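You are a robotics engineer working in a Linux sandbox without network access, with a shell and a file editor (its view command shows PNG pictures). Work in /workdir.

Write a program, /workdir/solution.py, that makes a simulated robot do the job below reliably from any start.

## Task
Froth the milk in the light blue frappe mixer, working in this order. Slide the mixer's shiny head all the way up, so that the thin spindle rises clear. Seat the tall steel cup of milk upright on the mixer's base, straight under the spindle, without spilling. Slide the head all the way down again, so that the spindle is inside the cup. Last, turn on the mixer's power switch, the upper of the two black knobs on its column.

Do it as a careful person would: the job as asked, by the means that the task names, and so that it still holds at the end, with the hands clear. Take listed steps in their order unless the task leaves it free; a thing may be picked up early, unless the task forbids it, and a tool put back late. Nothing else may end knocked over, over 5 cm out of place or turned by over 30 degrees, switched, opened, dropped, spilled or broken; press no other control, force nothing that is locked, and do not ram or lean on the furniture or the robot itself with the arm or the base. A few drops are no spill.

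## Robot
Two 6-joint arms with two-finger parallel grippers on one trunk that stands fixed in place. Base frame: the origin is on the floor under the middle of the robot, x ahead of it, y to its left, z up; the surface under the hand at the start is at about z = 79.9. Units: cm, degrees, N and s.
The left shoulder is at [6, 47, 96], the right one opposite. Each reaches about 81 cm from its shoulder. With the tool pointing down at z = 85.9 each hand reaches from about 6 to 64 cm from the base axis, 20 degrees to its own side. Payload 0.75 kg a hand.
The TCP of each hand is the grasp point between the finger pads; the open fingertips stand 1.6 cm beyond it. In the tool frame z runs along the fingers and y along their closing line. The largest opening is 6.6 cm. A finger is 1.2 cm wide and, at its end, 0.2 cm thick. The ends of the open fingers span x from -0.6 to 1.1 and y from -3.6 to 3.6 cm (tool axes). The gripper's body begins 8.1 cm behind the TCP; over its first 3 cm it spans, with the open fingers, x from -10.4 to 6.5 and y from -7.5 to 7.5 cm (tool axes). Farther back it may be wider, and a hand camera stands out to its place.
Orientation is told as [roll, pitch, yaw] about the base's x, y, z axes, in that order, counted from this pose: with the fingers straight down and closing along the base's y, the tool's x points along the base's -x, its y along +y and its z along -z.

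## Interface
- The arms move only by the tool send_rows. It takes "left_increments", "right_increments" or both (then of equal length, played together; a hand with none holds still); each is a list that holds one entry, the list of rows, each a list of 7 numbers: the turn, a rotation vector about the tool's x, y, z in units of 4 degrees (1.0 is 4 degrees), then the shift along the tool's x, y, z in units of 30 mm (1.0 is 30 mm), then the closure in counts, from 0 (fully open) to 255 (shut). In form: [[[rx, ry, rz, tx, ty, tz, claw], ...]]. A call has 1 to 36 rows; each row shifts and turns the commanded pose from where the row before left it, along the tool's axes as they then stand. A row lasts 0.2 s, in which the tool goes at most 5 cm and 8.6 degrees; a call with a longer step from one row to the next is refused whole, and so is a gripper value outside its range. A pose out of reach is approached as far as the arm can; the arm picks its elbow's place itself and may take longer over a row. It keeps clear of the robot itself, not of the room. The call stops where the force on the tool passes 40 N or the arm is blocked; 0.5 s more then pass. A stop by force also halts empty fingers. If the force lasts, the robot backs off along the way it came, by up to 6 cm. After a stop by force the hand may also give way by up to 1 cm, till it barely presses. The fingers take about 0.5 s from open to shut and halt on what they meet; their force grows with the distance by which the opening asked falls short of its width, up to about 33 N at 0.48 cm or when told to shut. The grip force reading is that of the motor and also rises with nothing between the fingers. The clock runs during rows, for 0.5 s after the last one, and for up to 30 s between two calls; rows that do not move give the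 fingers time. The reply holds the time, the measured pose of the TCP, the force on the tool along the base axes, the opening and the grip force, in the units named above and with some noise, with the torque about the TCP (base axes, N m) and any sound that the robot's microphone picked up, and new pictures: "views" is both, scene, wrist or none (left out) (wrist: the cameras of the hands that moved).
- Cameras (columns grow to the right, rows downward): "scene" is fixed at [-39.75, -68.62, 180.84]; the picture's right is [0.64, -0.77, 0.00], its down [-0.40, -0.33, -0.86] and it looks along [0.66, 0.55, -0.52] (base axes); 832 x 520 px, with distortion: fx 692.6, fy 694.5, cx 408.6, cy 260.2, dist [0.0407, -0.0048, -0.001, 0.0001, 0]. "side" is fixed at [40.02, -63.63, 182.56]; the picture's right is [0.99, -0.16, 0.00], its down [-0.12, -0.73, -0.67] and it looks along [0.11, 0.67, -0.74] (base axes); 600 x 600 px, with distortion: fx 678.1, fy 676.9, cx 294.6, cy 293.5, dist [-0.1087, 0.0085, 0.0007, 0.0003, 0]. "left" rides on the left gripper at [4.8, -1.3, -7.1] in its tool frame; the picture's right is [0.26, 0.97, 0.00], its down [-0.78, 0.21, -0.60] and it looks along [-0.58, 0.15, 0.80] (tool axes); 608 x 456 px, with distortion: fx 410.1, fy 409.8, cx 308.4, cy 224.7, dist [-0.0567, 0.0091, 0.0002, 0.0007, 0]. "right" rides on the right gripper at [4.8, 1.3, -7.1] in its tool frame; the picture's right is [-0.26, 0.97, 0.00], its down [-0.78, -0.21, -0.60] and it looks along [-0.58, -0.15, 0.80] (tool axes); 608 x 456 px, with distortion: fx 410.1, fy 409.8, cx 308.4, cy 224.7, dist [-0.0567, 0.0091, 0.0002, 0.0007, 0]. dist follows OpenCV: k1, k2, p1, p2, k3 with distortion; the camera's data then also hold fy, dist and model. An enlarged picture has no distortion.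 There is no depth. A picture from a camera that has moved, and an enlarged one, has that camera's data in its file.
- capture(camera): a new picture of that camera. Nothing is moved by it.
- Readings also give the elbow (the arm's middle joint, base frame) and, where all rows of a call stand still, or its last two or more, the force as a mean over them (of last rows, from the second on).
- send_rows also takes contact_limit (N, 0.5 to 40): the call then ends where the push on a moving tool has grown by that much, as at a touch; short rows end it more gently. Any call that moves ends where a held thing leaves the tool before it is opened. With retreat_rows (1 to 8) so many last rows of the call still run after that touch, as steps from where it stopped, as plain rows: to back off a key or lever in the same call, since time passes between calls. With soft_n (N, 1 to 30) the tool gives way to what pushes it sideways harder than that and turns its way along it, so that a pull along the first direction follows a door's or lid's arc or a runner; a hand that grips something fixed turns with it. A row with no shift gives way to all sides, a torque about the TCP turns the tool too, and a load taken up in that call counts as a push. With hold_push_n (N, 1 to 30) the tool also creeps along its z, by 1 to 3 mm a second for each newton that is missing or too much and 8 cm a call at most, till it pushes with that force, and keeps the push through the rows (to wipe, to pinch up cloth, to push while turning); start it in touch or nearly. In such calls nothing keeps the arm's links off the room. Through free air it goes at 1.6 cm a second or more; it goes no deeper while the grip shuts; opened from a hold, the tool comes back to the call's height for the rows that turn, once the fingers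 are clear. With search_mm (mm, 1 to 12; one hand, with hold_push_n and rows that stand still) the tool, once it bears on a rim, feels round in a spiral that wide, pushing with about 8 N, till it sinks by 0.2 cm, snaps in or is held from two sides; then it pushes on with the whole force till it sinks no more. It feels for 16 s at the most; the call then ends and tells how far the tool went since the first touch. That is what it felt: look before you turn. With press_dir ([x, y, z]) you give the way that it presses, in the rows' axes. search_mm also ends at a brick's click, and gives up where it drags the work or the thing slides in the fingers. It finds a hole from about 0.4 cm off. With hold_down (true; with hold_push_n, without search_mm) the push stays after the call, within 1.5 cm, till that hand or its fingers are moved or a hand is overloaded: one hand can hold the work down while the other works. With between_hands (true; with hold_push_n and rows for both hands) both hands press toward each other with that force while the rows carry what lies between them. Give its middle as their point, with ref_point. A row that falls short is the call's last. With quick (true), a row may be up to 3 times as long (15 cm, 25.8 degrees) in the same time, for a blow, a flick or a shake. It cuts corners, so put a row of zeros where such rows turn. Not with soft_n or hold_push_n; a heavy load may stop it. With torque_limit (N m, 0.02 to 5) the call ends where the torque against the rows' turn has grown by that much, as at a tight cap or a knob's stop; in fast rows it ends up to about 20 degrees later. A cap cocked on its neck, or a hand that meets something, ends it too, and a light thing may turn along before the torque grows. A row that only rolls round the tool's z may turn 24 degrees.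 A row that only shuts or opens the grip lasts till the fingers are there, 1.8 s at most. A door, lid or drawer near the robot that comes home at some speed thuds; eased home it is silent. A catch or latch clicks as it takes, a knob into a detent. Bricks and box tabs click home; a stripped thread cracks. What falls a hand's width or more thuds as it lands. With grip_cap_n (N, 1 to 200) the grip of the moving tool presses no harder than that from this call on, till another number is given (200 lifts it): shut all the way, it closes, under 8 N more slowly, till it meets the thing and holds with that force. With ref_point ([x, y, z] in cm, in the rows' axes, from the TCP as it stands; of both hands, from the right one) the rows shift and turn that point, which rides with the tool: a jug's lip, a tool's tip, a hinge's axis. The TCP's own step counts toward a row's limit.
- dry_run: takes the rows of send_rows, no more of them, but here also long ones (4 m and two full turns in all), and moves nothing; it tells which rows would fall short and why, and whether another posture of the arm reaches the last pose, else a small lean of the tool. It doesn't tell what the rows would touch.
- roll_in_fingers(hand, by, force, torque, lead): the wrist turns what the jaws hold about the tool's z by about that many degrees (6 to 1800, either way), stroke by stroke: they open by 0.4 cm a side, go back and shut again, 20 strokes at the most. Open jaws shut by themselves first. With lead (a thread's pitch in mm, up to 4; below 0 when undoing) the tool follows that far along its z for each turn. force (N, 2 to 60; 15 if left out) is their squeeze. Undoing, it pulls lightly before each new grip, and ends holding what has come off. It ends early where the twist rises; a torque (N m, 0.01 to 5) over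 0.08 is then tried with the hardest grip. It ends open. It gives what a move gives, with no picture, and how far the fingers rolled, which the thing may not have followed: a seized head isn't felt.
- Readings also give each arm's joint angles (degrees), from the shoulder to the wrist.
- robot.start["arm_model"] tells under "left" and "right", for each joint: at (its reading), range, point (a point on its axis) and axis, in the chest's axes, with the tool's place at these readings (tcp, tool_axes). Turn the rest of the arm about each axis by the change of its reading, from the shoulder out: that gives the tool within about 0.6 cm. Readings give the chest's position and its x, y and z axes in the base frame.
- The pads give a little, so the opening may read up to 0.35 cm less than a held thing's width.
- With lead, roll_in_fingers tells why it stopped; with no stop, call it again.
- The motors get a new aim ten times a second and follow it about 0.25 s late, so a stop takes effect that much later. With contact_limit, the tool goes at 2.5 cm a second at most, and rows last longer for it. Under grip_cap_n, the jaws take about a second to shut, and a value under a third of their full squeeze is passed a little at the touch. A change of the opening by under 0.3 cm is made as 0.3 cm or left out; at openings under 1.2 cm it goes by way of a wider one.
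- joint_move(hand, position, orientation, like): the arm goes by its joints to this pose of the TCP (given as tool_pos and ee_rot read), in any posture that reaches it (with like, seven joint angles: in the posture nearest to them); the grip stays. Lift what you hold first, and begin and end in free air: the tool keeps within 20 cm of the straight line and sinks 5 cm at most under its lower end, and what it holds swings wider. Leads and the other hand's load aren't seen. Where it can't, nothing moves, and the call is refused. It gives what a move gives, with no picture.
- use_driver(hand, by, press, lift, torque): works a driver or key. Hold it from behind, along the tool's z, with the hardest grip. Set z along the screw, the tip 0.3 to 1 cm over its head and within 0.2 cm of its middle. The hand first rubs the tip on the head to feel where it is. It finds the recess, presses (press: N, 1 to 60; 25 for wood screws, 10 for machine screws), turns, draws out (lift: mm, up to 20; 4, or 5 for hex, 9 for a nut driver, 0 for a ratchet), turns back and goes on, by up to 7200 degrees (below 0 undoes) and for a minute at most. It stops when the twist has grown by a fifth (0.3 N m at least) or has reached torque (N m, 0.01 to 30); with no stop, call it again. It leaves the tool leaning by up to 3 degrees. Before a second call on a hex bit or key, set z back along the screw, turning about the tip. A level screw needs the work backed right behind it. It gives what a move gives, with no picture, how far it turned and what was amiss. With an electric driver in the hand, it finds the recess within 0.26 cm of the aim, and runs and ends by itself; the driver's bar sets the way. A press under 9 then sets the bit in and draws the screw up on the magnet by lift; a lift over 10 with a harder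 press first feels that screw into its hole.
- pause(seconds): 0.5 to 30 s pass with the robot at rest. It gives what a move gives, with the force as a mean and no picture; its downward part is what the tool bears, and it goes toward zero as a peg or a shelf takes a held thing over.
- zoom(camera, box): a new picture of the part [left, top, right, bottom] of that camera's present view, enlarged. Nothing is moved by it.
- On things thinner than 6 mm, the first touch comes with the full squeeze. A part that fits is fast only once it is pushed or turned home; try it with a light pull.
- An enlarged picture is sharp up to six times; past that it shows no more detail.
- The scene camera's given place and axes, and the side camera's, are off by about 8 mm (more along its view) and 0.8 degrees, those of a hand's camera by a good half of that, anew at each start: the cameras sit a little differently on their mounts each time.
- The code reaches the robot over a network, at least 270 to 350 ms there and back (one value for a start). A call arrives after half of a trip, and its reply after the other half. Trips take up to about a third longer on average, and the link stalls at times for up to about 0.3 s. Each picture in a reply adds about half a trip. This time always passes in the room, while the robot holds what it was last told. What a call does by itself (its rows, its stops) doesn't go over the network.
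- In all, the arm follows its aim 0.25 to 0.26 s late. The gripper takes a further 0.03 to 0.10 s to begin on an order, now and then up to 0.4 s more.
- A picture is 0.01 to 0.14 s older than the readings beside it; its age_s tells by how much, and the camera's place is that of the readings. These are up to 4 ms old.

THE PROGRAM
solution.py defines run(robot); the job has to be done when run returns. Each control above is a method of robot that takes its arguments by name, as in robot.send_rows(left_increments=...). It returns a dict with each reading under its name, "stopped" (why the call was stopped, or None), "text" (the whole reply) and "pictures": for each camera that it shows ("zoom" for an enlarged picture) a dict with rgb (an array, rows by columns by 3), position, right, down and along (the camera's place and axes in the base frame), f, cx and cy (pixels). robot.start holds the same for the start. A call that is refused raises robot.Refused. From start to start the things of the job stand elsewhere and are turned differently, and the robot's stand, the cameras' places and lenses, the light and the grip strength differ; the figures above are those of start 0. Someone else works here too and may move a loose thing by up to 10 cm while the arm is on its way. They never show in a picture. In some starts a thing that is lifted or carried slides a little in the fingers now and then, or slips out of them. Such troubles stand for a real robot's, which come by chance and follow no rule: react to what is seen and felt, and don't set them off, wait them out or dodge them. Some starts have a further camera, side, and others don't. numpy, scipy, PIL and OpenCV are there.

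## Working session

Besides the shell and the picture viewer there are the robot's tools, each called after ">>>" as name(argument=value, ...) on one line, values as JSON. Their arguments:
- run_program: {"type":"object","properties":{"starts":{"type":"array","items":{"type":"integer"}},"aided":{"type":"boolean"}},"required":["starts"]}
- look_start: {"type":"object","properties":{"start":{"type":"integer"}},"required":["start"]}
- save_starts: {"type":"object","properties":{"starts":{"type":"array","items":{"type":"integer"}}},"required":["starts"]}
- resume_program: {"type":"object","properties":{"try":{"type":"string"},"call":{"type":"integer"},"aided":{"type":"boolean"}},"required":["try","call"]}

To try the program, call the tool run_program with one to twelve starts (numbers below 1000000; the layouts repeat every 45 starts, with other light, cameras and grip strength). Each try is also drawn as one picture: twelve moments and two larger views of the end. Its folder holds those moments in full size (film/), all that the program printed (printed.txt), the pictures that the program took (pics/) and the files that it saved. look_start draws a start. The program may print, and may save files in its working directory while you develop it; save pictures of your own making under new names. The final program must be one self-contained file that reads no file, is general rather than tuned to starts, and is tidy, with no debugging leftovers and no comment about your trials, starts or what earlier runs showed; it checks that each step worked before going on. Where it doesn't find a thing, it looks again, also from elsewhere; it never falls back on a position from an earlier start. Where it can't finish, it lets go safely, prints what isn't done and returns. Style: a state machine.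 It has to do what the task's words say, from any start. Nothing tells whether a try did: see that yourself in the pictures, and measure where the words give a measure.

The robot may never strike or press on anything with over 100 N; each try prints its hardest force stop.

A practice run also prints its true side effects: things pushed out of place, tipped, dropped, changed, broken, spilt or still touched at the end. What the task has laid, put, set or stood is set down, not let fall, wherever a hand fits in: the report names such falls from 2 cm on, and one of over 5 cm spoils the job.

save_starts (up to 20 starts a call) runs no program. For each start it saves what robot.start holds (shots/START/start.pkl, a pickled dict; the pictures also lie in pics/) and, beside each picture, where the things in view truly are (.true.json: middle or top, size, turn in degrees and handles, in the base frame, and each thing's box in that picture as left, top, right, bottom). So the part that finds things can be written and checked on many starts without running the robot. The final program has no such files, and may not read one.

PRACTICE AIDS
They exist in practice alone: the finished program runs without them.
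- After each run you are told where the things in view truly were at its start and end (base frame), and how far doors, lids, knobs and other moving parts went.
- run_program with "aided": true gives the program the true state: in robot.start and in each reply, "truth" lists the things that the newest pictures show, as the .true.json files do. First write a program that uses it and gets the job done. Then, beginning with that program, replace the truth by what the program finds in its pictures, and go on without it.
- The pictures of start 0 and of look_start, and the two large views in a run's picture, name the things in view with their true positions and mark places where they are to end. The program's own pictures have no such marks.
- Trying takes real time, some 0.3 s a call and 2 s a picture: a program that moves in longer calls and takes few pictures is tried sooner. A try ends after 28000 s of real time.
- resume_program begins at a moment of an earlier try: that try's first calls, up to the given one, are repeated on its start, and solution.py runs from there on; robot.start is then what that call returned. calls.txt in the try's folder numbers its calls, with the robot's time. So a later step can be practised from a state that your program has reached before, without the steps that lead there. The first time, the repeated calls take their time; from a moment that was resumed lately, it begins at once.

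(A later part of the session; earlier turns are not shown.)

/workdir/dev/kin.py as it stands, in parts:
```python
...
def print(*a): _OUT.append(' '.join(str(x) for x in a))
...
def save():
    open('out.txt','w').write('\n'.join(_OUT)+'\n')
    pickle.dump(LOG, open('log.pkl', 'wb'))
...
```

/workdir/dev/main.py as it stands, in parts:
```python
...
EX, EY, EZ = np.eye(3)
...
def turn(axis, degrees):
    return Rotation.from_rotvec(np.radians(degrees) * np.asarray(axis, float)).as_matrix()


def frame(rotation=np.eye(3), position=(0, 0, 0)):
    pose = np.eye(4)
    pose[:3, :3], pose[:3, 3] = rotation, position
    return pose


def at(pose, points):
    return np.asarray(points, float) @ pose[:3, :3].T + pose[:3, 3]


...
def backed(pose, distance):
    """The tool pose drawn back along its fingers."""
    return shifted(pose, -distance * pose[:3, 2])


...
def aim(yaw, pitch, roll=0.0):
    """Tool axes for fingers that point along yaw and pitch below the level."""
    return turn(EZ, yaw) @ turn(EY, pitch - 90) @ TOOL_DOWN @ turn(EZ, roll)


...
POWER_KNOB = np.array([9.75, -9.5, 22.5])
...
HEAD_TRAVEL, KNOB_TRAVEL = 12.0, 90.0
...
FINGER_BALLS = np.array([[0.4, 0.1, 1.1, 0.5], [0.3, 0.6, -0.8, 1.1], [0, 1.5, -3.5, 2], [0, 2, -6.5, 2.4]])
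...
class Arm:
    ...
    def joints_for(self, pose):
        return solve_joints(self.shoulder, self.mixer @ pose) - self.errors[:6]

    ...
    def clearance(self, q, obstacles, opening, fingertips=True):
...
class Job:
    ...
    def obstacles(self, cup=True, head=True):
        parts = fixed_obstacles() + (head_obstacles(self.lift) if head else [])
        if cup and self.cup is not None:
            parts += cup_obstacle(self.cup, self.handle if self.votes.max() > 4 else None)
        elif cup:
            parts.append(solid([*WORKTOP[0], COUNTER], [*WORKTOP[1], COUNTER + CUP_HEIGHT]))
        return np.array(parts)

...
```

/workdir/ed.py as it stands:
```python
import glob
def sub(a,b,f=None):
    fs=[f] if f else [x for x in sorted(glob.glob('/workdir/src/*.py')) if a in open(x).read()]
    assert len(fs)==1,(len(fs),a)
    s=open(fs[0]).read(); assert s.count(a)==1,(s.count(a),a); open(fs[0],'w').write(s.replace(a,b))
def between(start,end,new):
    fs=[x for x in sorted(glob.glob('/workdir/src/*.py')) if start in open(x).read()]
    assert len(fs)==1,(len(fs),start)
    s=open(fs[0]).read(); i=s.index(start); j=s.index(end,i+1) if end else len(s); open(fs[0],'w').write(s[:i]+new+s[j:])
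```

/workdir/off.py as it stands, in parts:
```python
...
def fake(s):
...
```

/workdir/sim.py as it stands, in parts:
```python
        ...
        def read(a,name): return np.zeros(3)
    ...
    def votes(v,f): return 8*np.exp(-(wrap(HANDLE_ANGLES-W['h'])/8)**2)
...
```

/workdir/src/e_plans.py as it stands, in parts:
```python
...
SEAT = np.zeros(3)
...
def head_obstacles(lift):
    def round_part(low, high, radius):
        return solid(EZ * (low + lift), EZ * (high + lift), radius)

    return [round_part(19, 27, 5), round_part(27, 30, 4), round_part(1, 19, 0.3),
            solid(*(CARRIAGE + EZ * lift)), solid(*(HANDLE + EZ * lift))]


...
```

```bash
cd /workdir && cat src/c_vision.py | sed -n 1,340p
```

```text
# ---------------------------------------------------------------------------- seeing

def blur(image, sigma):
    return cv2.GaussianBlur(image, (0, 0), sigma)


def sample(image, pixels):
    grid = pixels.reshape(-1, pixels.shape[-2], 2).astype(np.float32)
    values = cv2.remap(image, np.clip(grid, -9, 9999), None, cv2.INTER_LINEAR)
    return values.reshape(pixels.shape[:-1] + image.shape[2:])


class View:
    """An undistorted picture. Its pose is the camera's place, at first in the robot's base frame."""

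    def __init__(self, picture):
        self.focal = np.array([picture["f"], picture.get("fy", picture["f"])], float)
        self.centre = np.array([picture["cx"], picture["cy"]], float)
        rgb = np.asarray(picture["rgb"], np.float32)
        self.size = rgb.shape[1::-1]
        if picture.get("dist") is not None:
            lens = np.vstack([np.c_[np.diag(self.focal), self.centre], EZ])
            maps = cv2.initUndistortRectifyMap(lens, np.array(picture["dist"], float), None, lens,
                                               self.size, cv2.CV_32FC1)
            rgb = cv2.remap(rgb, *maps, cv2.INTER_LINEAR, borderMode=cv2.BORDER_REPLICATE)
        self.rgb = blur(rgb, 0.7)
        axes = np.c_[picture["right"], picture["down"], picture["along"]]
        self.pose = frame(Rotation.from_matrix(axes).as_matrix(), picture["position"])
        self.free = np.ones(rgb.shape[:2], np.float32)

    @property
    def eye(self):
        return self.pose[:3, 3]

    def project(self, points, pose=None):
        pose = self.pose if pose is None else pose
        local = (points - pose[:3, 3]) @ pose[:3, :3]
        return local[..., :2] / np.maximum(local[..., 2:], 0.3) * self.focal + self.centre

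    def across(self, normals):
        """The normals in the picture of planes through the eye."""
        return unit((normals @ self.pose[:3, :3])[..., :2])

    def pixels_per_cm(self, point):
        return self.focal[0] / norm(point - self.eye)

    def on_level(self, pixel, height):
        ray = self.pose[:3, :3] @ np.r_[(pixel - self.centre) / self.focal, 1]
        return self.eye + ray * (height - self.eye[2]) / min(ray[2], -0.05)

    def mask_fingers(self, mount, opening):
        mask = np.zeros(self.free.shape, np.uint8)
        for hull in FINGER_HULLS:
            for corners in both_fingers(hull, opening):
                cv2.fillConvexPoly(mask, cv2.convexHull(self.project(corners, mount).astype(np.int32)), 1)
        self.free = 1 - cv2.dilate(mask, np.ones((7, 7), np.uint8)).astype(np.float32)

    def paint(self):
        """How surely each pixel is light blue, and a linear shade that places its edges."""
        red, green, blue = cv2.split(self.rgb)
        cyan = (green + blue) / 2
        hue = np.log((cyan + 20) / (red + 20))
        level = np.clip(0.5 + hue / 0.24, 0, 1) * np.clip((blue - 25) / 40, 0, 1)
        return level * np.clip((blue / (green + 1) - 0.7) / 0.12, 0, 1), 1.1 * cyan - red

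    def darkness(self):
        return np.clip((130 - self.rgb.max(-1)) / 70, 0, 1), -self.rgb.mean(-1)

    def grain(self, sigma):
        """The edges' direction as a vector of twice their angle, and their energy."""
        shade = np.log(self.rgb + 30)
        gy, gx = np.gradient(shade, axis=(0, 1))
        xx, yy, xy = (blur(g.mean(-1), sigma) for g in (gx * gx, gy * gy, gx * gy))
        return np.dstack([xx - yy, 2 * xy]), xx + yy


def doubled(normals):
    x, y = normals[..., 0], normals[..., 1]
    return np.stack([x * x - y * y, 2 * x * y], -1)


def softened(residuals, scale):
    """Residuals in which outliers count for little."""
    return np.sign(residuals) * scale * np.sqrt(np.log1p((residuals / scale) ** 2))


def slide_outline(view, level, points, normals, reach):
    """The pixels of the outline once it is shifted, rolled and scaled onto the level's edges."""
    slope = np.dstack(np.gradient(blur(level, 4))[::-1]) * view.free[..., None]
    steps = np.arange(-reach, reach + 1, 4)
    shifts = np.stack(np.meshgrid(steps, steps), -1).reshape(-1, 1, 2)
    pixels, across = view.project(points), view.across(normals)
    middle = np.clip(pixels, 0, view.size).mean(0)
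    best, best_score = pixels, -np.inf
    for roll, scale in itertools.product((-6, -3, 0, 3, 6), (0.9, 0.95, 1, 1.05, 1.1)):
        tries = scale * (pixels - middle) @ turn(EZ, roll)[:2, :2] + middle + shifts
        scores = -np.einsum("ijk,jk->i", sample(slope, tries), across)
        if scores.max() > best_score:
            best, best_score = tries[scores.argmax()], scores.max()
    return best


def peaks(offsets, strength):
    """The index and the interpolated offset of each row's maximum."""
    index = np.clip(strength.argmax(1), 1, len(offsets) - 2)
    a, b, c = (strength[np.arange(len(index)), index + k] for k in (-1, 0, 1))
    part = np.clip((c - a) / np.maximum(2 * b - a - c, 1e-9), -1, 1) / 2
    return index, offsets[index] + part * (offsets[1] - offsets[0])


def fit_outline(view, layers, outline, spread, reach):
    """Correct the view's pose till the outline lies on the edges of the layers.

    The columns of spread are the pose's likely errors, as twists in the outline's frame. Gives the
    number and share of the points that match, and the weights (information) of the fitted twist.
    """
    level, shade = layers
    start, x = view.pose, np.zeros(spread.shape[1] + 1)

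    def pose(x):
        return twist(spread @ x[:-1]) @ start

    points, normals = outline(view.eye)
    near = sample(view.free, view.project(points)) > 0 if len(points) else np.zeros(0, bool)
    if near.sum() < 15:
        return 0, 0.0, None
    if reach:
        slid = slide_outline(view, level, points, normals, reach)[near]
        x = least_squares(lambda x: np.r_[(view.project(points[near], pose(x)) - slid).ravel() / 20, x], x).x
        view.pose = pose(x)
    for width in (10, 6, 3):
        points, normals = outline(view.eye)
        offsets = np.arange(-width - 2, width + 2.1, 0.5)
        pixels, across = view.project(points), view.across(normals)
        lines = pixels[:, None] + offsets[:, None] * across[:, None]
        levels, shades = sample(level, lines), sample(shade, lines)
        drop = levels[:, :-8] - levels[:, 8:]
        steep = np.maximum(shades[:, 3:-5] - shades[:, 5:-3], 0)
        index, offset = peaks(offsets[4:-4], steep * np.clip(drop, 0, 0.6))
        visible = sample(view.free, lines).min(1) > 0.99
        found = visible & (drop[np.arange(len(index)), index] > 0.25)
        edges, points, across = (pixels + offset[:, None] * across)[found], points[found], across[found]

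        def misses(camera):
            return ((view.project(points, camera) - edges) * across).sum(1)

        x = least_squares(lambda x: np.r_[softened(misses(pose(x)) + x[-1] / 2, width / 4), x], x).x
        view.pose = pose(x)
    rest = misses(view.pose)
    good = abs(rest + x[-1] / 2) < 1.3
    slopes = np.array([(misses(twist(step) @ view.pose) - rest)[good] for step in np.eye(6) / 100]) * 100
    return good.sum(), good.sum() / max(visible.sum(), 1), slopes @ slopes.T / 6


def fit_mount(picture, side):
    """The hand camera's true pose in the tool's frame, from where it sees the open fingers."""
    sign = 1 if side == "right" else -1
    view = View(picture)
    view.pose = frame(turn(EZ, 90 + sign * 14.85) @ turn(EX, -36.65), (4.8, sign * 1.3, -7.1))
    spread = np.kron(np.eye(2), view.pose[:3, :3]) * [0.3, 0.3, 0.5, 0.2, 0.2, 0.2]
    _, share, _ = fit_outline(view, view.darkness(), finger_outline, spread, 48)
    return view.pose, share


def fit_mixer(view, mixer, reach, tilt):
    """Improve a guess of the mixer's pose in the base frame; gives the points that match, and it."""
    camera, view.pose = view.pose, inv(mixer) @ view.pose
    count, share, _ = fit_outline(view, view.paint(), lambda eye: mixer_outline(eye, head_boxes(0)),
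                                  np.diag([12, 12, 0.4 + tilt, tilt, tilt, 8]), reach)
    mixer, view.pose = camera @ inv(view.pose), camera
    return count if share > 0.4 else 0, mixer


def locate_mixer(view, tilt=0.3):
    """The mixer's pose in the base frame, tried at each large light blue patch, or None."""
    mask = (blur(view.paint()[0], 2) > 0.6).astype(np.uint8)
    _, _, stats, centres = cv2.connectedComponentsWithStats(cv2.dilate(mask, np.ones((7, 7), np.uint8)))
    height = COUNTER_ABOVE_FLOOR - COUNTER
    places = [view.on_level(centres[k], height + 17) - [9, 0, 17]
              for k in 1 + np.argsort(-stats[1:, cv2.CC_STAT_AREA])[:8]]
    best, most = None, 60
    for place in [p for p in places if 20 < p[0] < 120 and abs(p[1]) < 110][:3]:
        for yaw in (0, -20, 20):
            _, mixer = fit_mixer(view, frame(turn(EZ, yaw), place), 80, tilt)
            count, mixer = fit_mixer(view, mixer, 12, tilt)
            if count > most:
                best, most = mixer, count
            if most > 130:
                return best
    return best


def upright(pose, height):
    return frame(turn(EZ, bearing(pose[:, 0])), (*pose[:2, 3], height))


def cup_outline(eye, feet):
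    """Points and tangents for cups that stand at these feet: the rim (32), foot and sides."""
    facing = np.degrees(np.arctan2(eye[1] - feet[:, 1], eye[0] - feet[:, 0]))[:, None]
    angle = facing + np.r_[np.arange(32) * 11.25, np.linspace(-70, 70, 9), [-85] * 4, [85] * 4]
    radius = np.r_[[RIM_RADIUS] * 32, [CUP_RADIUS] * 9, [4, 4, 3.8, 3.6] * 2]
    height = np.r_[[CUP_HEIGHT] * 32, [0.1] * 9, [1, 2.5, 8.5, 10] * 2]
    points = feet[:, None] + radius[:, None] * heading(angle) + height[:, None] * EZ
    tangents = heading(angle + 90)
    tangents[:, 41:] = EZ
    return points, tangents


def support(places):
    """The height of what a cup would stand on at these places."""
    places = np.asarray(places)[..., :2]
    return np.where(((places > BASE[0, :2]) & (places < BASE[1, :2])).all(-1), 0.0, COUNTER)


def line_scores(view, field, points, tangents):
    """How well the edges in the picture run along these tangents, from -1 to 1, and which are seen."""
    pixels = view.project(points)
    across = view.across(np.cross(tangents, points - view.eye))
    return (sample(field, pixels) * doubled(across)).sum(-1), sample(view.free, pixels)


def edge_field(view, sigma, contrast):
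    direction, energy = view.grain(sigma)
    return direction / (energy + contrast ** 2 / sigma)[..., None]


def cup_scores(view, field, feet):
    scores, seen = line_scores(view, field, *cup_outline(view.eye, feet))
    ends = np.r_[6:11, 22:27]
    rim = (scores * seen)[:, :32].sum(1) / np.maximum(seen[:, :32].sum(1), 26)
    rim_ends = (scores * seen)[:, ends].sum(1) / np.maximum(seen[:, ends].sum(1), 7)
    body = ((scores * seen)[:, 32:].sum(1) + 0.5) / (seen[:, 32:].sum(1) + 2)
    return 0.5 * rim + 0.25 * rim_ends + 0.25 * body


def fit_rim(view, foot):
    """The foot of an upright cup, moved on its level till its rim fits the picture."""
    scale = view.pixels_per_cm(foot + EZ * CUP_HEIGHT)
    direction, _ = view.grain(np.clip(0.08 * scale, 0.8, 3))
    points, tangents = (a[0, :32] for a in cup_outline(view.eye, foot[None]))
    x = np.zeros(2)
    for width in np.maximum(np.array([0.5, 0.3, 0.2]) * scale, 2):
        pixels = view.project(points + [*x, 0])
        across = view.across(np.cross(tangents, points - view.eye))
        offsets = np.linspace(-width, width, 21)
        lines = pixels[:, None] + offsets[:, None] * across[:, None]
        _, offset = peaks(offsets, (sample(direction, lines) * doubled(across)[:, None]).sum(-1))
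        edges = pixels + offset[:, None] * across
        across = across * (sample(view.free, lines).min(1, keepdims=True) > 0.99)
        x = least_squares(lambda x: np.r_[softened(
            ((view.project(points + [*x, 0]) - edges) * across).sum(1), width / 2) / 2, x], x).x
    return foot + [*x, 0]


def find_cups(view, area, count=1):
    """The likeliest feet of the cup within an area (two corners), each with a score up to 1."""
    scale = view.pixels_per_cm(np.r_[np.mean(area, 0), CUP_HEIGHT + COUNTER])
    grid = np.stack(np.meshgrid(*(np.arange(a, b, 0.4) for a, b in zip(*area))), -1).reshape(-1, 2)
    feet = np.c_[grid, support(grid)]
    field = edge_field(view, np.clip(0.2 * scale, 1, 4), 0.03)
    batches = np.array_split(feet, 1 + len(feet) // 4000)
    scores = np.concatenate([cup_scores(view, field, batch) for batch in batches])
    field = edge_field(view, np.clip(0.1 * scale, 0.8, 2.5), 0.03)
    found = []
    for _ in range(count + 2):
        foot = feet[scores.argmax()]
        scores[norm(feet - foot, axis=1) < 2.5] = -1
        foot = fit_rim(view, foot)
        found.append((cup_scores(view, field, foot[None])[0], foot))
    return sorted(found, key=lambda cup: -cup[0])[:count]


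def rim_drop(view, pinch, foot):
    """How far the rim of a cup, pinched with its foot here, has slid down since; with a score."""
    angle = bearing(view.eye - foot) + np.linspace(-60, 60, 40)
    near_rim = foot + RIM_RADIUS * heading(angle) + CUP_HEIGHT * EZ
    tries = np.array(list(itertools.product(np.arange(-0.8, 2.5, 0.05), range(-4, 17), range(-12, 13, 4))))
    turns = turn(tries[:, 1:] @ [heading(bearing(foot - pinch) - 90), EZ], 1).transpose(0, 2, 1)
    points = (near_rim - pinch) @ turns + pinch - tries[:, :1, None] * EZ
    scores, seen = line_scores(view, edge_field(view, 3, 0.03), points, heading(angle + 90) @ turns)
    oddness = norm((tries - [0, 6, 0]) / [2, 4, 5], axis=1) ** 2
    scores = (scores * seen).sum(1) / (seen.sum(1) + 4) - 0.01 * oddness
    return scores.max(), tries[scores.argmax(), 0]


def handle_votes(view, foot):
    """For each of HANDLE_ANGLES, how much the picture speaks for the cup's handle pointing there."""
    radius = np.r_[np.linspace(4.0, 6.2, 8), [6.8] * 8]
    height = np.r_[[10.2] * 8, np.linspace(3.2, 9.0, 8)]
    outward = heading(HANDLE_ANGLES)[:, None]
    points = foot + radius[:, None] * outward + height[:, None] * EZ
    tangents = np.where((radius < 6.5)[:, None], outward, EZ)
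    field = edge_field(view, np.clip(0.25 * view.pixels_per_cm(foot + 9 * EZ), 1, 6), 0.06)
    scores, seen = line_scores(view, field, points, tangents)
    rays = points[..., None, :] + np.arange(1, 16)[:, None] * unit(view.eye - points)[..., None, :] - foot
    hidden = ((norm(rays[..., :2], axis=-1) < CUP_RADIUS) & (rays[..., 2] < CUP_HEIGHT)).any(-1)
    return ((scores - 0.25) * seen * ~hidden).sum(1)


def head_lift(view):
    """How far the head stands above its lowest place, with a score up to 1."""
    corners = BAR + np.array([[4.5, -3.5, 0], [0, -3.5, 0], [0, 3.5, 0], [4.5, 3.5, 0]])
    core = np.vstack([np.linspace(a, b, n + 2)[1:-1] for a, b, n in zip(corners, corners[1:], (4, 8, 4))])
    along = np.repeat([EX, EY, EX], (4, 8, 4), 0)
    ring = bearing(view.eye) + np.linspace(-70, 70, 12)
    field = edge_field(view, 1.2, 0.04)
    dark = np.clip((150 - view.rgb.max(-1)) / 60, 0, 1)
    best = (0.0, 0.0)
    for lift in np.arange(-1, HEAD_TRAVEL + 1, 0.05):
        centre = core + EZ * lift
        side = 0.7 * unit(np.cross(along, centre - view.eye))
        points = np.vstack([centre + side, centre - side, 5 * heading(ring) + EZ * (20 + lift)])
        scores, seen = line_scores(view, field, points, np.vstack([along, along, heading(ring + 90)]))
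        score = (scores * seen).sum() / max(seen.sum(), 30) * sample(dark, view.project(centre)).mean()
        best = max(best, (score, lift))
    return best


def knob_angle(view):
    """How far the power knob's white stripe is turned clockwise from upright, with its contrast."""
    angles = np.arange(-40, 131, 2)
    stripe = np.roll(heading(angles + 90), 1, -1)[:, None] * np.linspace(0.5, 1.3, 6)[:, None]
    across = unit(np.cross(EX, stripe))
    shade = view.rgb.min(-1) * view.free
    best = (0.0, 0.0)
    for shift in itertools.product([-2.25], *[np.linspace(-0.2, 0.2, 5)] * 2):
        on, left, right = (sample(shade, view.project(POWER_KNOB + shift + stripe + k * across))
                           for k in (0, -0.3, 0.3))
        contrast = np.median(on - np.maximum(left, right), axis=1)
        best = max(best, (contrast.max(), angles[contrast.argmax()]))
    return best
```

```bash
cd /workdir && cat build.sh dev/wrap.py sim.py kn6.py off.py stands.py
```

```text
#!/bin/sh
cd /workdir; cat src/[a-y]_*.py > dev/main.py
if [ "$1" = final ]; then cp dev/main.py solution.py; else cat dev/main.py dev/wrap.py $1 > solution.py; fi

# ---- development wrapper
import pickle, sys, traceback
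np.set_printoptions(suppress=True, linewidth=250, precision=2)
_OUT, _LOG, _S = [], [], {}
def note(*a): _OUT.append(' '.join(str(x) for x in a))
def _chain():
    f, out = sys._getframe(2), []
    while f:
        if f.f_code.co_name not in ('run', 'inner', 'send', 'follow', 'glide', '<module>') and isinstance(f.f_locals.get('self'), (Job, Arm)): out.append(f.f_code.co_name)
        f = f.f_back
    return '<'.join(out[:2])
def _truth(r):
    T = {t['name']: t for t in r.get('truth') or []}; out = ''
    if 'M' not in _S and all(k in T for k in ('mixer cup stand', 'mixer head', 'power switch of the frappe mixer')):
        d = np.array(T['power switch of the frappe mixer']['pivot']) - T['mixer head']['handles'][0]
        _S['M'] = frame(turn(EZ, bearing(d) - bearing([18.7, -9.5])), T['mixer cup stand']['top'])
    if 'tall mixer cup' in T and 'M' in _S:
        c = T['tall mixer cup']; out += ' C%s t%s h%d' % (at(inv(_S['M']), np.array(c['centre']) + 1.65 * heading(c.get('yaw', 0)) - 5.75 * EZ).round(1), c.get('tilt'), wrap(c.get('yaw', 0) + 180 - bearing(_S['M'][:, 0])))
    if 'mixer head' in T: out += ' H%.1f' % (12 - T['mixer head']['now'])
    if 'power switch of the frappe mixer' in T: out += ' K%s' % T['power switch of the frappe mixer']['now']
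    return out
def _wrap(owner, name, after):
    old = getattr(owner, name) if owner else globals()[name]
    def inner(*a, **k):
        r = old(*a, **k); after(r, *a); return r
    setattr(owner, name, inner) if owner else globals().__setitem__(name, inner)
def _sent(a):
    r = a.reply; tag = _chain()
    _LOG.append(dict(tag=tag, side=a.side, q=a.measured, goal=a.goal, cmd=solve_joints(a.shoulder, a.command), sense=a.sense, r={k: v for k, v in r.items() if k != 'pictures'}))
    if a.mixer is None: return
    note('%5.1f' % r['t'], a.side[0], tag, a.pose[:3, 3].round(1), 'e', (a.pose - a.pose_at(a.goal))[:3, 3].round(1), 'F', a.read('contact_force').round().astype(int), 'w', a.opening, 'q', a.measured.round().astype(int), _truth(r), (r['stopped'] or '')[:150])
_send = Arm.send
def inner(self, *a, **k):
    try: _send(self, *a, **k)
    finally: _sent(self)
Arm.send = inner
def _looked(v, a, s):
    _S['n'] = _S.get('n', 0) + 1
    note('  look', _S['n'], a.side[0], len(a.sightings), 'dq', a.errors[:6].round(1), 'off', (v.pose @ inv(a.mount) - a.pose)[:3, 3].round(2))
    _LOG.append(dict(tag='view', n=_S['n'], side=a.side, pose=v.pose, pic=a.reply['pictures'][a.side], mount=a.finger_mount, w=a.opening, q=a.measured, screens=s))
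_wrap(Arm, 'look', _looked)
_wrap(None, 'find_cups', lambda r, *a: note('  cups', *['%.2f %s' % x for x in r]))
_wrap(None, 'handle_votes', lambda r, *a: note('  handle', HANDLE_ANGLES[r.argmax()], '%.1f' % r.max()))
_wrap(None, 'rim_drop', lambda r, v, p, f: note('  held %.2f %.2f' % r))
_wrap(None, 'head_lift', lambda r, *a: note('  lift %.2f %.2f' % r))
_wrap(None, 'knob_angle', lambda r, *a: note('  knob %d %d' % r))
for _s in list(State)[:-1]: _wrap(Job, _s.name.lower(), lambda r, j, _s=_s: note('==', _s.name, '->', r.name))
def body(job): job.run()
def run(robot):
    note(_truth(robot.start)); job = Job(robot)
    try: body(job)
    except Exception: print(traceback.format_exc()[-700:])
    finally:
        print([v for v in job.visits.values()], 'stops', sum(1 for e in _LOG if e.get('r', {}).get('stopped')))
        open('out.txt', 'w').write('\n'.join(' '.join(l.split()).replace('[ ', '[') for l in _OUT) + '\n'); pickle.dump(_LOG, open('log.pkl', 'wb'))
import os; os.environ['OMP_NUM_THREADS']=os.environ['OPENBLAS_NUM_THREADS']='1'
from off import *
import main, time, io, multiprocessing as mp
def one(n):
    s=n%45; j=fake(s); rng=np.random.default_rng(n); W=dict(cup=j.cup.copy(),h=j.handle,lift=0,knob=0); log=[]; t0=time.process_time()
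    if n>=45:
        while True:
            c=W['cup']+heading(rng.uniform(0,360))*rng.uniform(3,10)
            if np.maximum(BASE[0]-c,c-BASE[1])[:2].max()>4.5 and c[0]>-33 and (c[1]<33 or c[0]<-19): break
        W['cup']=c; W['h']=rng.uniform(0,360)
    first=W['cup'].copy(); h0=W['h']
    j.cup=None; j.votes[:]=0
    class A(Arm):
        measured=property(lambda a:a.goal)
        opening=property(lambda a:FULL_OPENING*(1-a.claw/255) or W['w'])
        def send(a,c): pass
        def read(a,name): return np.zeros(3)
        def look(a,s): a.sightings.append(0)
        def glance(a): pass
        def follow(a,path,speed,push=None):
            if speed==3.5:
                g=min(a.clearance(q,a.ob,a.opening) for q in path)
                if g<0.5: log.append('%s %.1f'%(sys._getframe(3).f_code.co_name,g))
            elif a.claw==255 and W['w']==0.5: W['q2']=min(W.get('q2',99),min(q[2] for q in path))
            a.goal=np.array(path[-1])
        def travel(a,goal,ob): a.ob=ob; Arm.travel(a,goal,ob)
    for a in j.arms:
        a.__class__=A; e=np.zeros(18); e[:6]=rng.normal(size=6)*JOINT_ERRORS; a.set_errors(e)
    def votes(v,f): return 8*np.exp(-(wrap(HANDLE_ANGLES-W['h'])/8)**2)
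    main.rim_drop=lambda v,p,f:(0.7,0.1); main.find_cups=lambda *a:[(0.8,W['cup'])]; main.handle_votes=votes; main.head_lift=lambda v:(0.6,W['lift']); main.knob_angle=lambda v:(150,W['knob'])
    class J(Job):
        def find_mixer(j): j.use(j.nearest_arm(POWER_KNOB)); return State.RAISE_HEAD
        def cup_searches(j,l): yield None,None
        def slide_head(j,e): W['w']=1.4; return Job.slide_head(j,e)
        def pull_bar(j,end):
            a=j.arm; low=a.pose[:3,3]-EZ*j.lift
            for l in np.linspace(j.lift,end,7)[1:]: a.goal=levered(a,a.goal,low+EZ*l)
            j.lift=W["lift"]=end; return True
        def carry_cup(j): W['w']=0.5; return Job.carry_cup(j)
        def bring_cup(j,p): Job.bring_cup(j,p); W['cup'],W['h']=j.cup,j.handle; W['way']=W.get('way','')+j.arm.side[0]+'%d'%round(np.degrees(np.arcsin(-p[0][2,2])))
        def seat_cup(j): r=Job.seat_cup(j); W['cup']=j.cup; return r
        def switch_on(j): W['w']=1.4; r=Job.switch_on(j); W['knob']=90; return r
    j.__class__=J; out=io.StringIO()
    with contextlib.redirect_stdout(out): j.run()
    o=out.getvalue()
    return n,o.startswith('Done'),'%d cup %s h%d %s q2 %d %.0fs %s %s'%(n,first[:2].round(),h0,W.get('way'),W.get('q2',0),time.process_time()-t0,log,'' if o.startswith('Done') else o[:70]),bool(log) or W.get('q2',99)<46
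if __name__=='__main__':
    R=mp.Pool(int(os.cpu_count())).map(one,range(int(sys.argv[1]),int(sys.argv[2])),1)
    for n,ok,t,warn in R:
        if not ok or warn or len(sys.argv)>3: print(t)
    print(sum(r[1] for r in R),'of',len(R))
import os; os.environ['OMP_NUM_THREADS']=os.environ['OPENBLAS_NUM_THREADS']='1'
from off import *
import multiprocessing as mp
j=fake(int(sys.argv[1])); j.cup=SEAT; j.votes[:]=0; j.votes[30]=9; a=j.arms[0]; ob=j.obstacles(); print(a.root)
def one(tip):
    R=[]
    for yaw,pitch,roll in itertools.product(range(-20,20,2),range(-45,30,5),range(0,360,10)):
        ax=aim(yaw,pitch,roll); P=frame(ax,np.array(tip)-ax@[0.4,0,1.5]); d=norm(at(P,-20*EZ)-a.root)
        if d<60.3: R.append((d,a.clearance(a.joints_for(P),ob,0,False),yaw,pitch,roll))
    R=np.array(R); out=str(tip)
    for lim in (58.2,59.3,60.1):
        r=R[R[:,0]<lim]; out+='\n %s %s'%(lim,' '.join(map(str,r[np.argsort(-r[:,1])[:3]])))
    return out
for o in mp.Pool().map(one,[(7.9,-8.8,24),(7.9,-10.1,24),(7.9,-11,23.2),(7.9,-10.2,21),(7.9,-8.9,21),(7.9,-8,21.8)]): print(o)
import sys,pickle,json,glob; sys.path.insert(0,'dev')
from main import *
np.set_printoptions(suppress=True,linewidth=200,precision=2)
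def fake(s):
    T={}
    for f in glob.glob(f'shots/{s}/**/*.true.json',recursive=True):
        d=json.load(open(f)); d=d if isinstance(d,list) else d['things']
        for t in d: T[t['name']]=t
    d=np.array(T['power switch of the frappe mixer']['pivot'])-T['mixer head']['handles'][0]
    M=frame(turn(EZ,bearing(d)-bearing([18.7,-9.5])),T['mixer cup stand']['top'])
    class R: start=pickle.load(open(f'shots/{s}/start.pkl','rb')); Refused=KeyboardInterrupt; pause=lambda **k:0
    j=Job(R)
    for a in j.arms:
        sign=1 if a.side=='right' else -1
        a.finger_mount=frame(turn(EZ, 90 + sign * 14.85) @ turn(EX, -36.65), (4.8, sign * 1.3, -7.1)); a.expect_mixer(M)
    c=T['tall mixer cup']; j.cup=at(inv(M),np.array(c['centre'])+1.65*heading(c.get('yaw',0))-5.75*EZ); j.cup[2]=-3
    j.votes[round((c.get('yaw',0)+180-bearing(M[:,0]))%360/3)%120]=9
    j.arm=j.nearest_arm(POWER_KNOB)
    return j
if __name__=='__main__':
  for s in range(45):
    j=fake(s); g=j.plan_bar_grasp(); a=j.arm
    q=np.array([a.joints_for(g(l)) for l in (0,1,11,12)])
    print(s,a.side[0],np.round(g.args),int(a.facing(BAR)),q[0].round(),q[3].round(),(q[1]-q[0])[:3],(q[3]-q[2])[:3])
from off import *
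import os,re,collections
R=collections.defaultdict(lambda:collections.defaultdict(list))
for s in sorted(map(int,os.listdir('shots'))):
    T={}
    for f in glob.glob(f'shots/{s}/**/*.true.json',recursive=True):
        d=json.load(open(f)); d=d if isinstance(d,list) else d['things']
        for t in d: T[t['name']]=t
    t=T.get('mixer cup stand')
    if t: R[s%45][(*t['top'][:2],t.get('yaw')+90)].append(s)
    else: print('no stand',s)
for k in sorted(R):
    if len(R[k])>1 or len(sys.argv)>1: print(k,dict(R[k]))
```

```bash
cd /workdir && nproc && python3 - <<'E'
s=open('sim.py').read()
s=s.replace("s=n%45; j=fake(s)","s=n%10000; j=fake(s)").replace("if n>=45:","if n>=10000:")
s=s.replace("R=mp.Pool(int(os.cpu_count())).map(one,range(int(sys.argv[1]),int(sys.argv[2])),1)","R=mp.Pool(int(os.cpu_count())).map(one,eval(sys.argv[1],dict(ALL=sorted(map(int,os.listdir('shots'))))),1)").replace("len(sys.argv)>3","len(sys.argv)>2")
open('sim.py','w').write(s)
E
./build.sh; python3 stands.py; time python3 sim.py "[s for s in ALL if s>=45]"
```

```text
2
no stand 505
2 {(67.9, -13.1, 5.0): [2], (68.9, -23.1, 5.0): [542]}
18 {(66.5, 35.7, 7.0): [18, 108, 243, 558], (63.4, 20.2, 7.0): [63, 153, 198, 288, 513, 1008]}
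19 {(65.3, -9.3, -3.0): [19, 559], (63.9, -39.3, -3.0): [514]}
22 {(61.5, 3.8, -2.0): [22, 517], (61.1, -6.2, -2.0): [562, 1012]}
25 {(63.6, -6.3, 2.0): [25], (63.1, 3.7, 2.0): [520, 565, 1015]}
27 {(67.2, -4.5, -6.0): [27, 522], (66.1, -14.5, -6.0): [567, 1017]}
30 {(68.9, -10.8, 1.0): [30], (64.0, -15.9, 1.0): [525, 570]}
31 {(73.4, -17.8, 5.0): [31, 571], (68.0, -13.2, 5.0): [526]}multiprocessing.pool.RemoteTraceback: 
"""
Traceback (most recent call last):
  File "/workdir/sim.py", line 5, in one
    s=n%10000; j=fake(s); rng=np.random.default_rng(n); W=dict(cup=j.cup.copy(),h=j.handle,lift=0,knob=0); log=[]; t0=time.process_time()
                 ~~~~^^^
  File "/workdir/off.py", line 10, in fake
    M=frame(turn(EZ,bearing(d)-bearing([18.7,-9.5])),T['mixer cup stand']['top'])
                                                     ~^^^^^^^^^^^^^^^^^^^
KeyError: 'mixer cup stand'
"""

The above exception was the direct cause of the following exception:

Traceback (most recent call last):
  File "/workdir/sim.py", line 48, in <module>
    R=mp.Pool(int(os.cpu_count())).map(one,eval(sys.argv[1],dict(ALL=sorted(map(int,os.listdir('shots'))))),1)
KeyError: 'mixer cup stand'

real	1m20.609s
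user	2m38.527s
sys	0m0.233s
```

```bash
cd /workdir && time python3 sim.py "[542,63,514,562,520,567,525,526,1015,1012,1017,565,570]" v; python3 kn3.py 542 514 562 520 567 525 526 1015 31 2>&1 | tail -12; ls shots/505 shots/505/pics
```

```text
542 cup [-14.  25.] h33 r54 q2 53 1s [] 
63 cup [ 3. 18.] h309 l58 q2 77 1s [] Could not turn on the power: the power knob is out of reach. Not done:
514 cup [-4. 23.] h72 r58 q2 60 1s [] 
562 cup [-22.  33.] h306 l58r54 q2 71 1s [] 
520 cup [-20.  16.] h165 l54 q2 58 2s [] 
567 cup [-26.  20.] h135 r50 q2 57 1s [] 
525 cup [-11.  28.] h216 l50r54 q2 76 1s [] 
526 cup [-23.  24.] h354 r50 q2 60 1s [] 
1015 cup [-20.  16.] h165 l54 q2 57 2s [] 
1012 cup [-22.  33.] h306 l58r54 q2 70 1s [] 
1017 cup [-26.  20.] h135 r50 q2 57 1s [] 
565 cup [-20.  16.] h165 l54 q2 58 2s [] 
570 cup [-11.  28.] h216 l50r54 q2 77 1s [] 
12 of 13
542 r bad 0 yaw [28.] pitch [-10.] q2 56 gap 1.16
514 r bad 0 yaw [28.] pitch [-10.] q2 81 gap 1.16
562 r bad 0 yaw [20.] pitch [25. 30.] q2 55 gap 0.63
520 r bad 0 yaw [24.] pitch [-10.  -5.   0.] q2 45 gap 0.11
567 r bad 0 yaw [20. 28.] pitch [ 0. 25. 30.] q2 57 gap 0.63
525 r bad 0 yaw [28.] pitch [-10.   0.] q2 77 gap 1.09
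526 r bad 0 yaw [28.] pitch [-10.   0.] q2 55 gap 1.09
1015 r bad 0 yaw [24.] pitch [-10.  -5.   0.] q2 43 gap 0.11
31 r bad 0 yaw [16. 20. 28.] pitch [-10.  -5.   0.] q2 30 gap 0.33
shots/505:
pics
start.pkl

shots/505/pics:
000_left.json
000_left.png
000_left.true.json
000_right.json
000_right.png
000_right.true.json
000_scene.json
000_scene.png
000_scene.true.json
000_side.json
000_side.png
000_side.true.json
real	0m9.910s
user	0m18.937s
sys	0m0.092s
```

```bash
cd /workdir && python3 - <<'E'
import json,glob
from PIL import Image
for f in glob.glob('shots/505/pics/*.true.json'):
    d=json.load(open(f)); d=d if isinstance(d,list) else d['things']
    print(f,[(t['name'],t.get('centre') or t.get('top') or t.get('pivot')) for t in d if 'mixer' in t['name']])
a=Image.open('shots/505/pics/000_scene.png');b=Image.open('shots/505/pics/000_side.png').resize((520,520))
m=Image.new('RGB',(a.width+520,520));m.paste(a,(0,0));m.paste(b,(a.width,0));m.save('v/m.png')
E
```

```text
shots/505/pics/000_side.true.json [('mixer head', [70.7, -16.4, 106.5]), ('tall mixer cup', [65.6, 10.7, 85.4]), ('power switch of the frappe mixer', [79.5, -25.0, 105.2]), ('mixer rinse key', [49.8, 79.6, 102.9])]
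shots/505/pics/000_scene.true.json [('mixer head', [70.7, -16.4, 106.5]), ('tall mixer cup', [65.6, 10.7, 85.4]), ('power switch of the frappe mixer', [79.5, -25.0, 105.2]), ('mixer rinse key', [49.8, 79.6, 102.9])]
shots/505/pics/000_right.true.json [('mixer head', [70.7, -16.4, 106.5]), ('tall mixer cup', [65.6, 10.7, 85.4]), ('power switch of the frappe mixer', [79.5, -25.0, 105.2]), ('mixer rinse key', [49.8, 79.6, 102.9])]
shots/505/pics/000_left.true.json [('mixer head', [70.7, -16.4, 106.5]), ('tall mixer cup', [65.6, 10.7, 85.4]), ('power switch of the frappe mixer', [79.5, -25.0, 105.2]), ('mixer rinse key', [49.8, 79.6, 102.9])]
```

View /workdir/v/m.png

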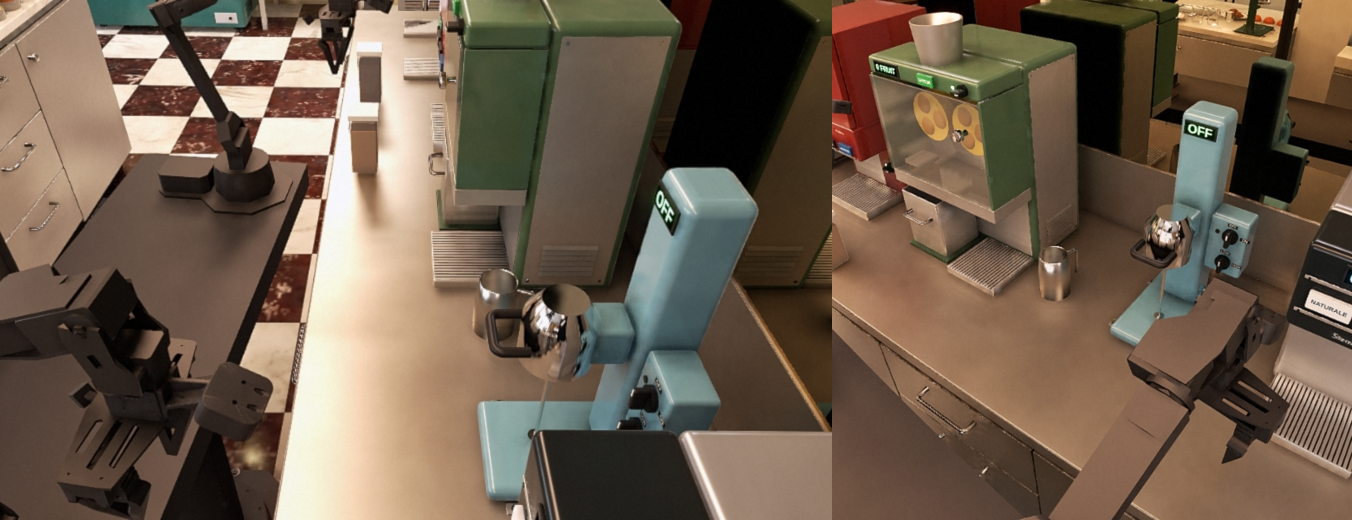

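```bash
cd /workdir && python3 - <<'E'
from ed import *
sub("""    return [round_part(19, 27, 5), round_part(27, 30, 4), round_part(1, 19, 0.3),
""","""    return [round_part(1, 19, 0.3), round_part(19, 20, 4.4), round_part(20, 27, 5), round_part(27, 30, 4),
""")
s=open('src/e_plans.py').read().rstrip('\n')+'''


def sweep_options(angle):
    """Options for the poses in which the shut fingertips come to the fin's lower end and sweep it round."""
    stops = np.linspace(angle, KNOB_TRAVEL + 8, 2 + int((KNOB_TRAVEL - angle) / 20))
    tips = [POWER_KNOB + turn(EX, turned) @ [-1.85, -beside, -1.2]
            for turned, beside in ((angle, 1.6), *((stop, 0.9) for stop in stops))]
    for yaw, pitch, roll in itertools.product(range(-16, 33, 4), range(-35, 1, 5), range(-165, 166, 15)):
        axes = aim(yaw, pitch, roll)
        poses = [frame(axes, tip - axes @ FINGER_BALLS[0, :3]) for tip in tips]
        yield (yaw ** 2 + pitch ** 2) / 800, [backed(poses[0], 4), *poses, backed(poses[-1], 3)]


'''
open('src/e_plans.py','w').write(s)
E
./build.sh; cat > kn7.py <<'E'
import os; os.environ['OMP_NUM_THREADS']=os.environ['OPENBLAS_NUM_THREADS']='1'
from off import *
import time
j=fake(int(sys.argv[1])); j.cup=SEAT; j.votes[:]=0; j.votes[int(sys.argv[2])//3]=9; a=j.arms[0]; ob=j.obstacles(); print(a.root)
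names=['counter','wall','left','right','base','column','panel','speed','power','spindle','h1','h2','h3','carr','handle','cup','cuph']
R=[];t=time.time()
for (y,p,r),(c,P) in zip(itertools.product(range(-16, 33, 4), range(-35, 1, 5), range(-165, 166, 15)),sweep_options(0)):
    Q=np.array([a.joints_for(x) for x in P])
    if Q[:,2].min()<26: continue
    g=[a.clearance(q,ob,0,False) for q in Q]
    R.append((min(g[1:-1]),y,p,r,np.array(g),Q))
R.sort(key=lambda r:-r[0]); print(time.time()-t)
for g,y,p,r,G,Q in R[:14]:
    who=[names[np.argmin([a.clearance(q,o[None],0,False) for o in ob])] for q in Q[[0,1,-2,-1]]]
    print(y,p,r,G.round(1),Q[1].round(),Q[:,2].min().round(),who)
E
python3 kn7.py 1008 330
```

```text
[-53.79  33.46  12.2 ]
0.9812345504760742
-16 -30 90 [ 0.9  0.2  0.   0.3  0.1 -0.3 -0.7 -0.9 -1. ] [-35.  69.  33. 150.  49. -56.] 33.0 ['cup', 'h1', 'h2', 'spindle']
-4 -15 165 [ 2.2  0.2 -0.1  0.1  0.1 -0.1 -0.6 -1.  -0.7] [-39.  67.  28. 117.  46.  52.] 28.0 ['h1', 'h1', 'h2', 'h1']
-8 -20 75 [ 1.5  0.2 -0.2 -0.1 -0.1 -0.2 -0.6 -1.  -0.7] [-38.  67.  32. 129.  47. -50.] 32.0 ['h1', 'h1', 'handle', 'handle']
-16 -25 90 [ 1.  -0.6 -0.7 -0.4 -0.4 -0.5 -0.7 -1.1 -0.9] [-36.  64.  40. 146.  47. -54.] 40.0 ['h1', 'h1', 'h1', 'h2']
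-12 -25 90 [ 1.2 -0.4 -0.6 -0.4 -0.4 -0.5 -0.7 -1.1 -0.3] [-37.  67.  34. 140.  48. -46.] 34.0 ['h1', 'h1', 'h1', 'h2']
-4 -15 -105 [ 0.9 -0.7 -0.7 -0.8 -1.1 -1.3 -1.3 -1.3 -1.3] [-39.  65.  32. 118.  47. 140.] 32.0 ['h1', 'h1', 'spindle', 'handle']
-8 -25 0 [ 1.4 -0.4 -0.5 -0.2 -0.2 -0.5 -1.  -1.3 -1.5] [ -38.   69.   30.  134.   49. -129.] 30.0 ['handle', 'h1', 'h1', 'handle']
-4 -10 60 [ 1.1  0.6  0.  -0.1 -0.4 -0.7 -1.1 -1.4 -1.7] [-40.  65.  28. 107.  44. -45.] 28.0 ['handle', 'h1', 'handle', 'handle']
-16 -30 105 [ 1.1 -0.8 -0.9 -0.7 -0.6 -0.7 -1.  -1.4 -1.7] [-35.  70.  33. 150.  49. -41.] 33.0 ['h1', 'h1', 'h1', 'cup']
-12 -25 75 [ 1.2  0.6  0.4  0.1 -0.4 -0.8 -1.1 -1.4 -0.8] [-37.  67.  35. 140.  48. -61.] 35.0 ['cup', 'h1', 'h2', 'h2']
-8 -25 165 [ 0.3  1.3  0.7  0.3 -0.2 -0.7 -1.1 -1.4 -0.4] [-37.  71.  27. 134.  49.  36.] 27.0 ['cup', 'cup', 'h2', 'h2']
-8 -20 165 [ 1.4  0.7  0.7  0.3 -0.2 -0.7 -1.1 -1.4 -0.5] [-38.  66.  34. 130.  47.  39.] 34.0 ['cup', 'h1', 'h2', 'h1']
-12 -30 75 [ 0.2  1.1  0.5  0.1 -0.4 -0.8 -1.2 -1.4 -0.3] [-36.  73.  26. 144.  49. -62.] 26.0 ['cup', 'h2', 'h2', 'h1']
-8 -15 165 [ 1.6 -0.1 -0.2  0.1 -0.2 -0.7 -1.1 -1.4 -1.2] [-38.  63.  37. 124.  44.  43.] 37.0 ['h1', 'h1', 'h2', 'h1']
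```

```bash
cd /workdir && cat > kn8.py <<'E'
import os; os.environ['OMP_NUM_THREADS']=os.environ['OPENBLAS_NUM_THREADS']='1'
from off import *
import multiprocessing as mp
j=fake(int(sys.argv[1])); j.cup=SEAT; j.votes[:]=0; j.votes[110]=9; a=j.arms[0]; ob=j.obstacles(); print(a.root)
names=['counter','wall','left','right','base','column','panel','speed','power','spindle','h1','h2','h3','carr','handle','cup','cuph']
def one(arg):
    ang,end,w=arg
    tip=POWER_KNOB+turn(EX,ang)@[-1.85,0.9*end,1.2*end]
    R=[]
    for yaw,pitch,roll in itertools.product(range(-36,20,2),range(-45,36,3),range(0,360,8)):
        ax=aim(yaw,pitch,roll); P=frame(ax,np.array(tip)-ax@[0.4,w/2,1.1]); d=norm(at(P,-20*EZ)-a.root)
        if 56<d<60.1:
            q=a.joints_for(P)
            if q[1]<69: R.append((d,a.clearance(q,ob,w,False),yaw,pitch,roll,*q))
    R=np.array(R); out=str(arg)+str(tip)
    for lim in (59.3,60.1):
        r=R[R[:,0]<lim]; out+='\n %s'%lim
        for x in r[np.argsort(-r[:,1])[:3]]: out+=' %s %s'%(x[:5],names[np.argmin([a.clearance(x[5:],o[None],w,False) for o in ob])])
    return out
for o in mp.Pool().map(one,[(90,-1,0),(90,-1,3),(90,-1,6.6),(60,1,0),(60,1,6.6),(90,1,0),(90,1,6.6),(0,-1,6.6)]): print(o)
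E
time python3 kn8.py 1008
```

```text
[-53.79  33.46  12.2 ]
(90, -1, 0)[ 7.9 -8.3 21.6]
 59.3 [ 59.22   0.2   -6.   -30.    80.  ] h2 [ 59.03   0.09 -10.   -33.    88.  ] h2 [ 59.19   0.01  -4.   -27.    72.  ] h2
 60.1 [ 59.63   0.39  -2.   -27.    72.  ] h1 [ 59.93   0.2    2.   -21.   160.  ] h2 [ 59.22   0.2   -6.   -30.    80.  ] h2
(90, -1, 3)[ 7.9 -8.3 21.6]
 59.3 [ 59.1    0.26  -4.   -21.    80.  ] speed [ 58.67   0.13  -6.   -21.    80.  ] h2 [ 59.2    0.12  -4.   -21.    72.  ] h2
 60.1 [ 59.87   0.53   0.   -18.    72.  ] h1 [ 59.37   0.39  -2.   -18.    72.  ] h2 [ 59.96   0.38   0.   -18.    64.  ] h2
(90, -1, 6.6)[ 7.9 -8.3 21.6]
 59.3 [ 59.23   0.51  -2.   -12.    80.  ] speed [59.01  0.45 -2.   -9.   80.  ] h1 [58.51  0.4  -4.   -9.   80.  ] h2
 60.1 [59.83  0.66  0.   -9.   72.  ] h2 [59.69  0.63  0.   -6.   72.  ] h1 [60.07  0.53  2.   -9.   80.  ] h1
(60, 1, 0)[  7.9  -10.09  23.88]
 59.3 [ 59.29  -0.41 -10.   -27.   160.  ] h1 [ 58.95  -0.51 -12.   -27.   160.  ] h2 [ 59.25  -0.51  -6.   -18.   144.  ] h2
 60.1 [ 59.73  -0.17 -10.   -30.   160.  ] h2 [ 59.91  -0.17  -4.   -21.   144.  ] h2 [ 60.03  -0.23  -2.   -15.    48.  ] h2
(60, 1, 6.6)[  7.9  -10.09  23.88]
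 59.3 [ 59.21   0.57 -10.    -9.    56.  ] h2 [ 59.11   0.54 -10.    -6.    56.  ] h1 [ 59.02   0.44 -12.   -15.    64.  ] h2
 60.1 [ 59.91   0.88  -8.   -15.    64.  ] h1 [59.7   0.83 -8.   -9.   56.  ] h2 [ 59.86   0.83  -8.   -12.    56.  ] h2
(90, 1, 0)[  7.9 -10.7  23.4]
 59.3 [ 59.18  -0.07 -16.   -30.   168.  ] h1 [ 59.23  -0.22 -20.   -33.   176.  ] h1 [ 59.02  -0.25 -10.   -21.   152.  ] h1
 60.1 [ 60.1    0.42  -4.   -18.   144.  ] h1 [ 59.73   0.24  -8.   -24.   152.  ] h2 [ 60.07   0.24  -6.   -24.    56.  ] handle
(90, 1, 6.6)[  7.9 -10.7  23.4]
 59.3 [ 59.15   0.96 -12.   -12.    64.  ] h1 [ 59.21   0.89 -14.   -18.    72.  ] h2 [ 59.14   0.77 -12.    -9.    56.  ] h2
 60.1 [59.99  1.45 -8.   -6.   56.  ] h2 [60.1   1.44 -8.   -9.   56.  ] h2 [ 59.86   1.4  -10.   -15.    64.  ] h2
(0, -1, 6.6)[  7.9 -10.4  21.3]
 59.3 [59.28  1.68 -8.   -9.   72.  ] h2 [ 59.28   1.44  -8.   -12.    80.  ] h1 [59.26  1.42 -8.   -3.   64.  ] h2
 60.1 [59.77  1.83 -6.   -9.   72.  ] h1 [59.77  1.69 -6.   -3.   64.  ] h2 [59.28  1.68 -8.   -9.   72.  ] h2
real	0m10.043s
user	0m19.371s
sys	0m0.068s
```

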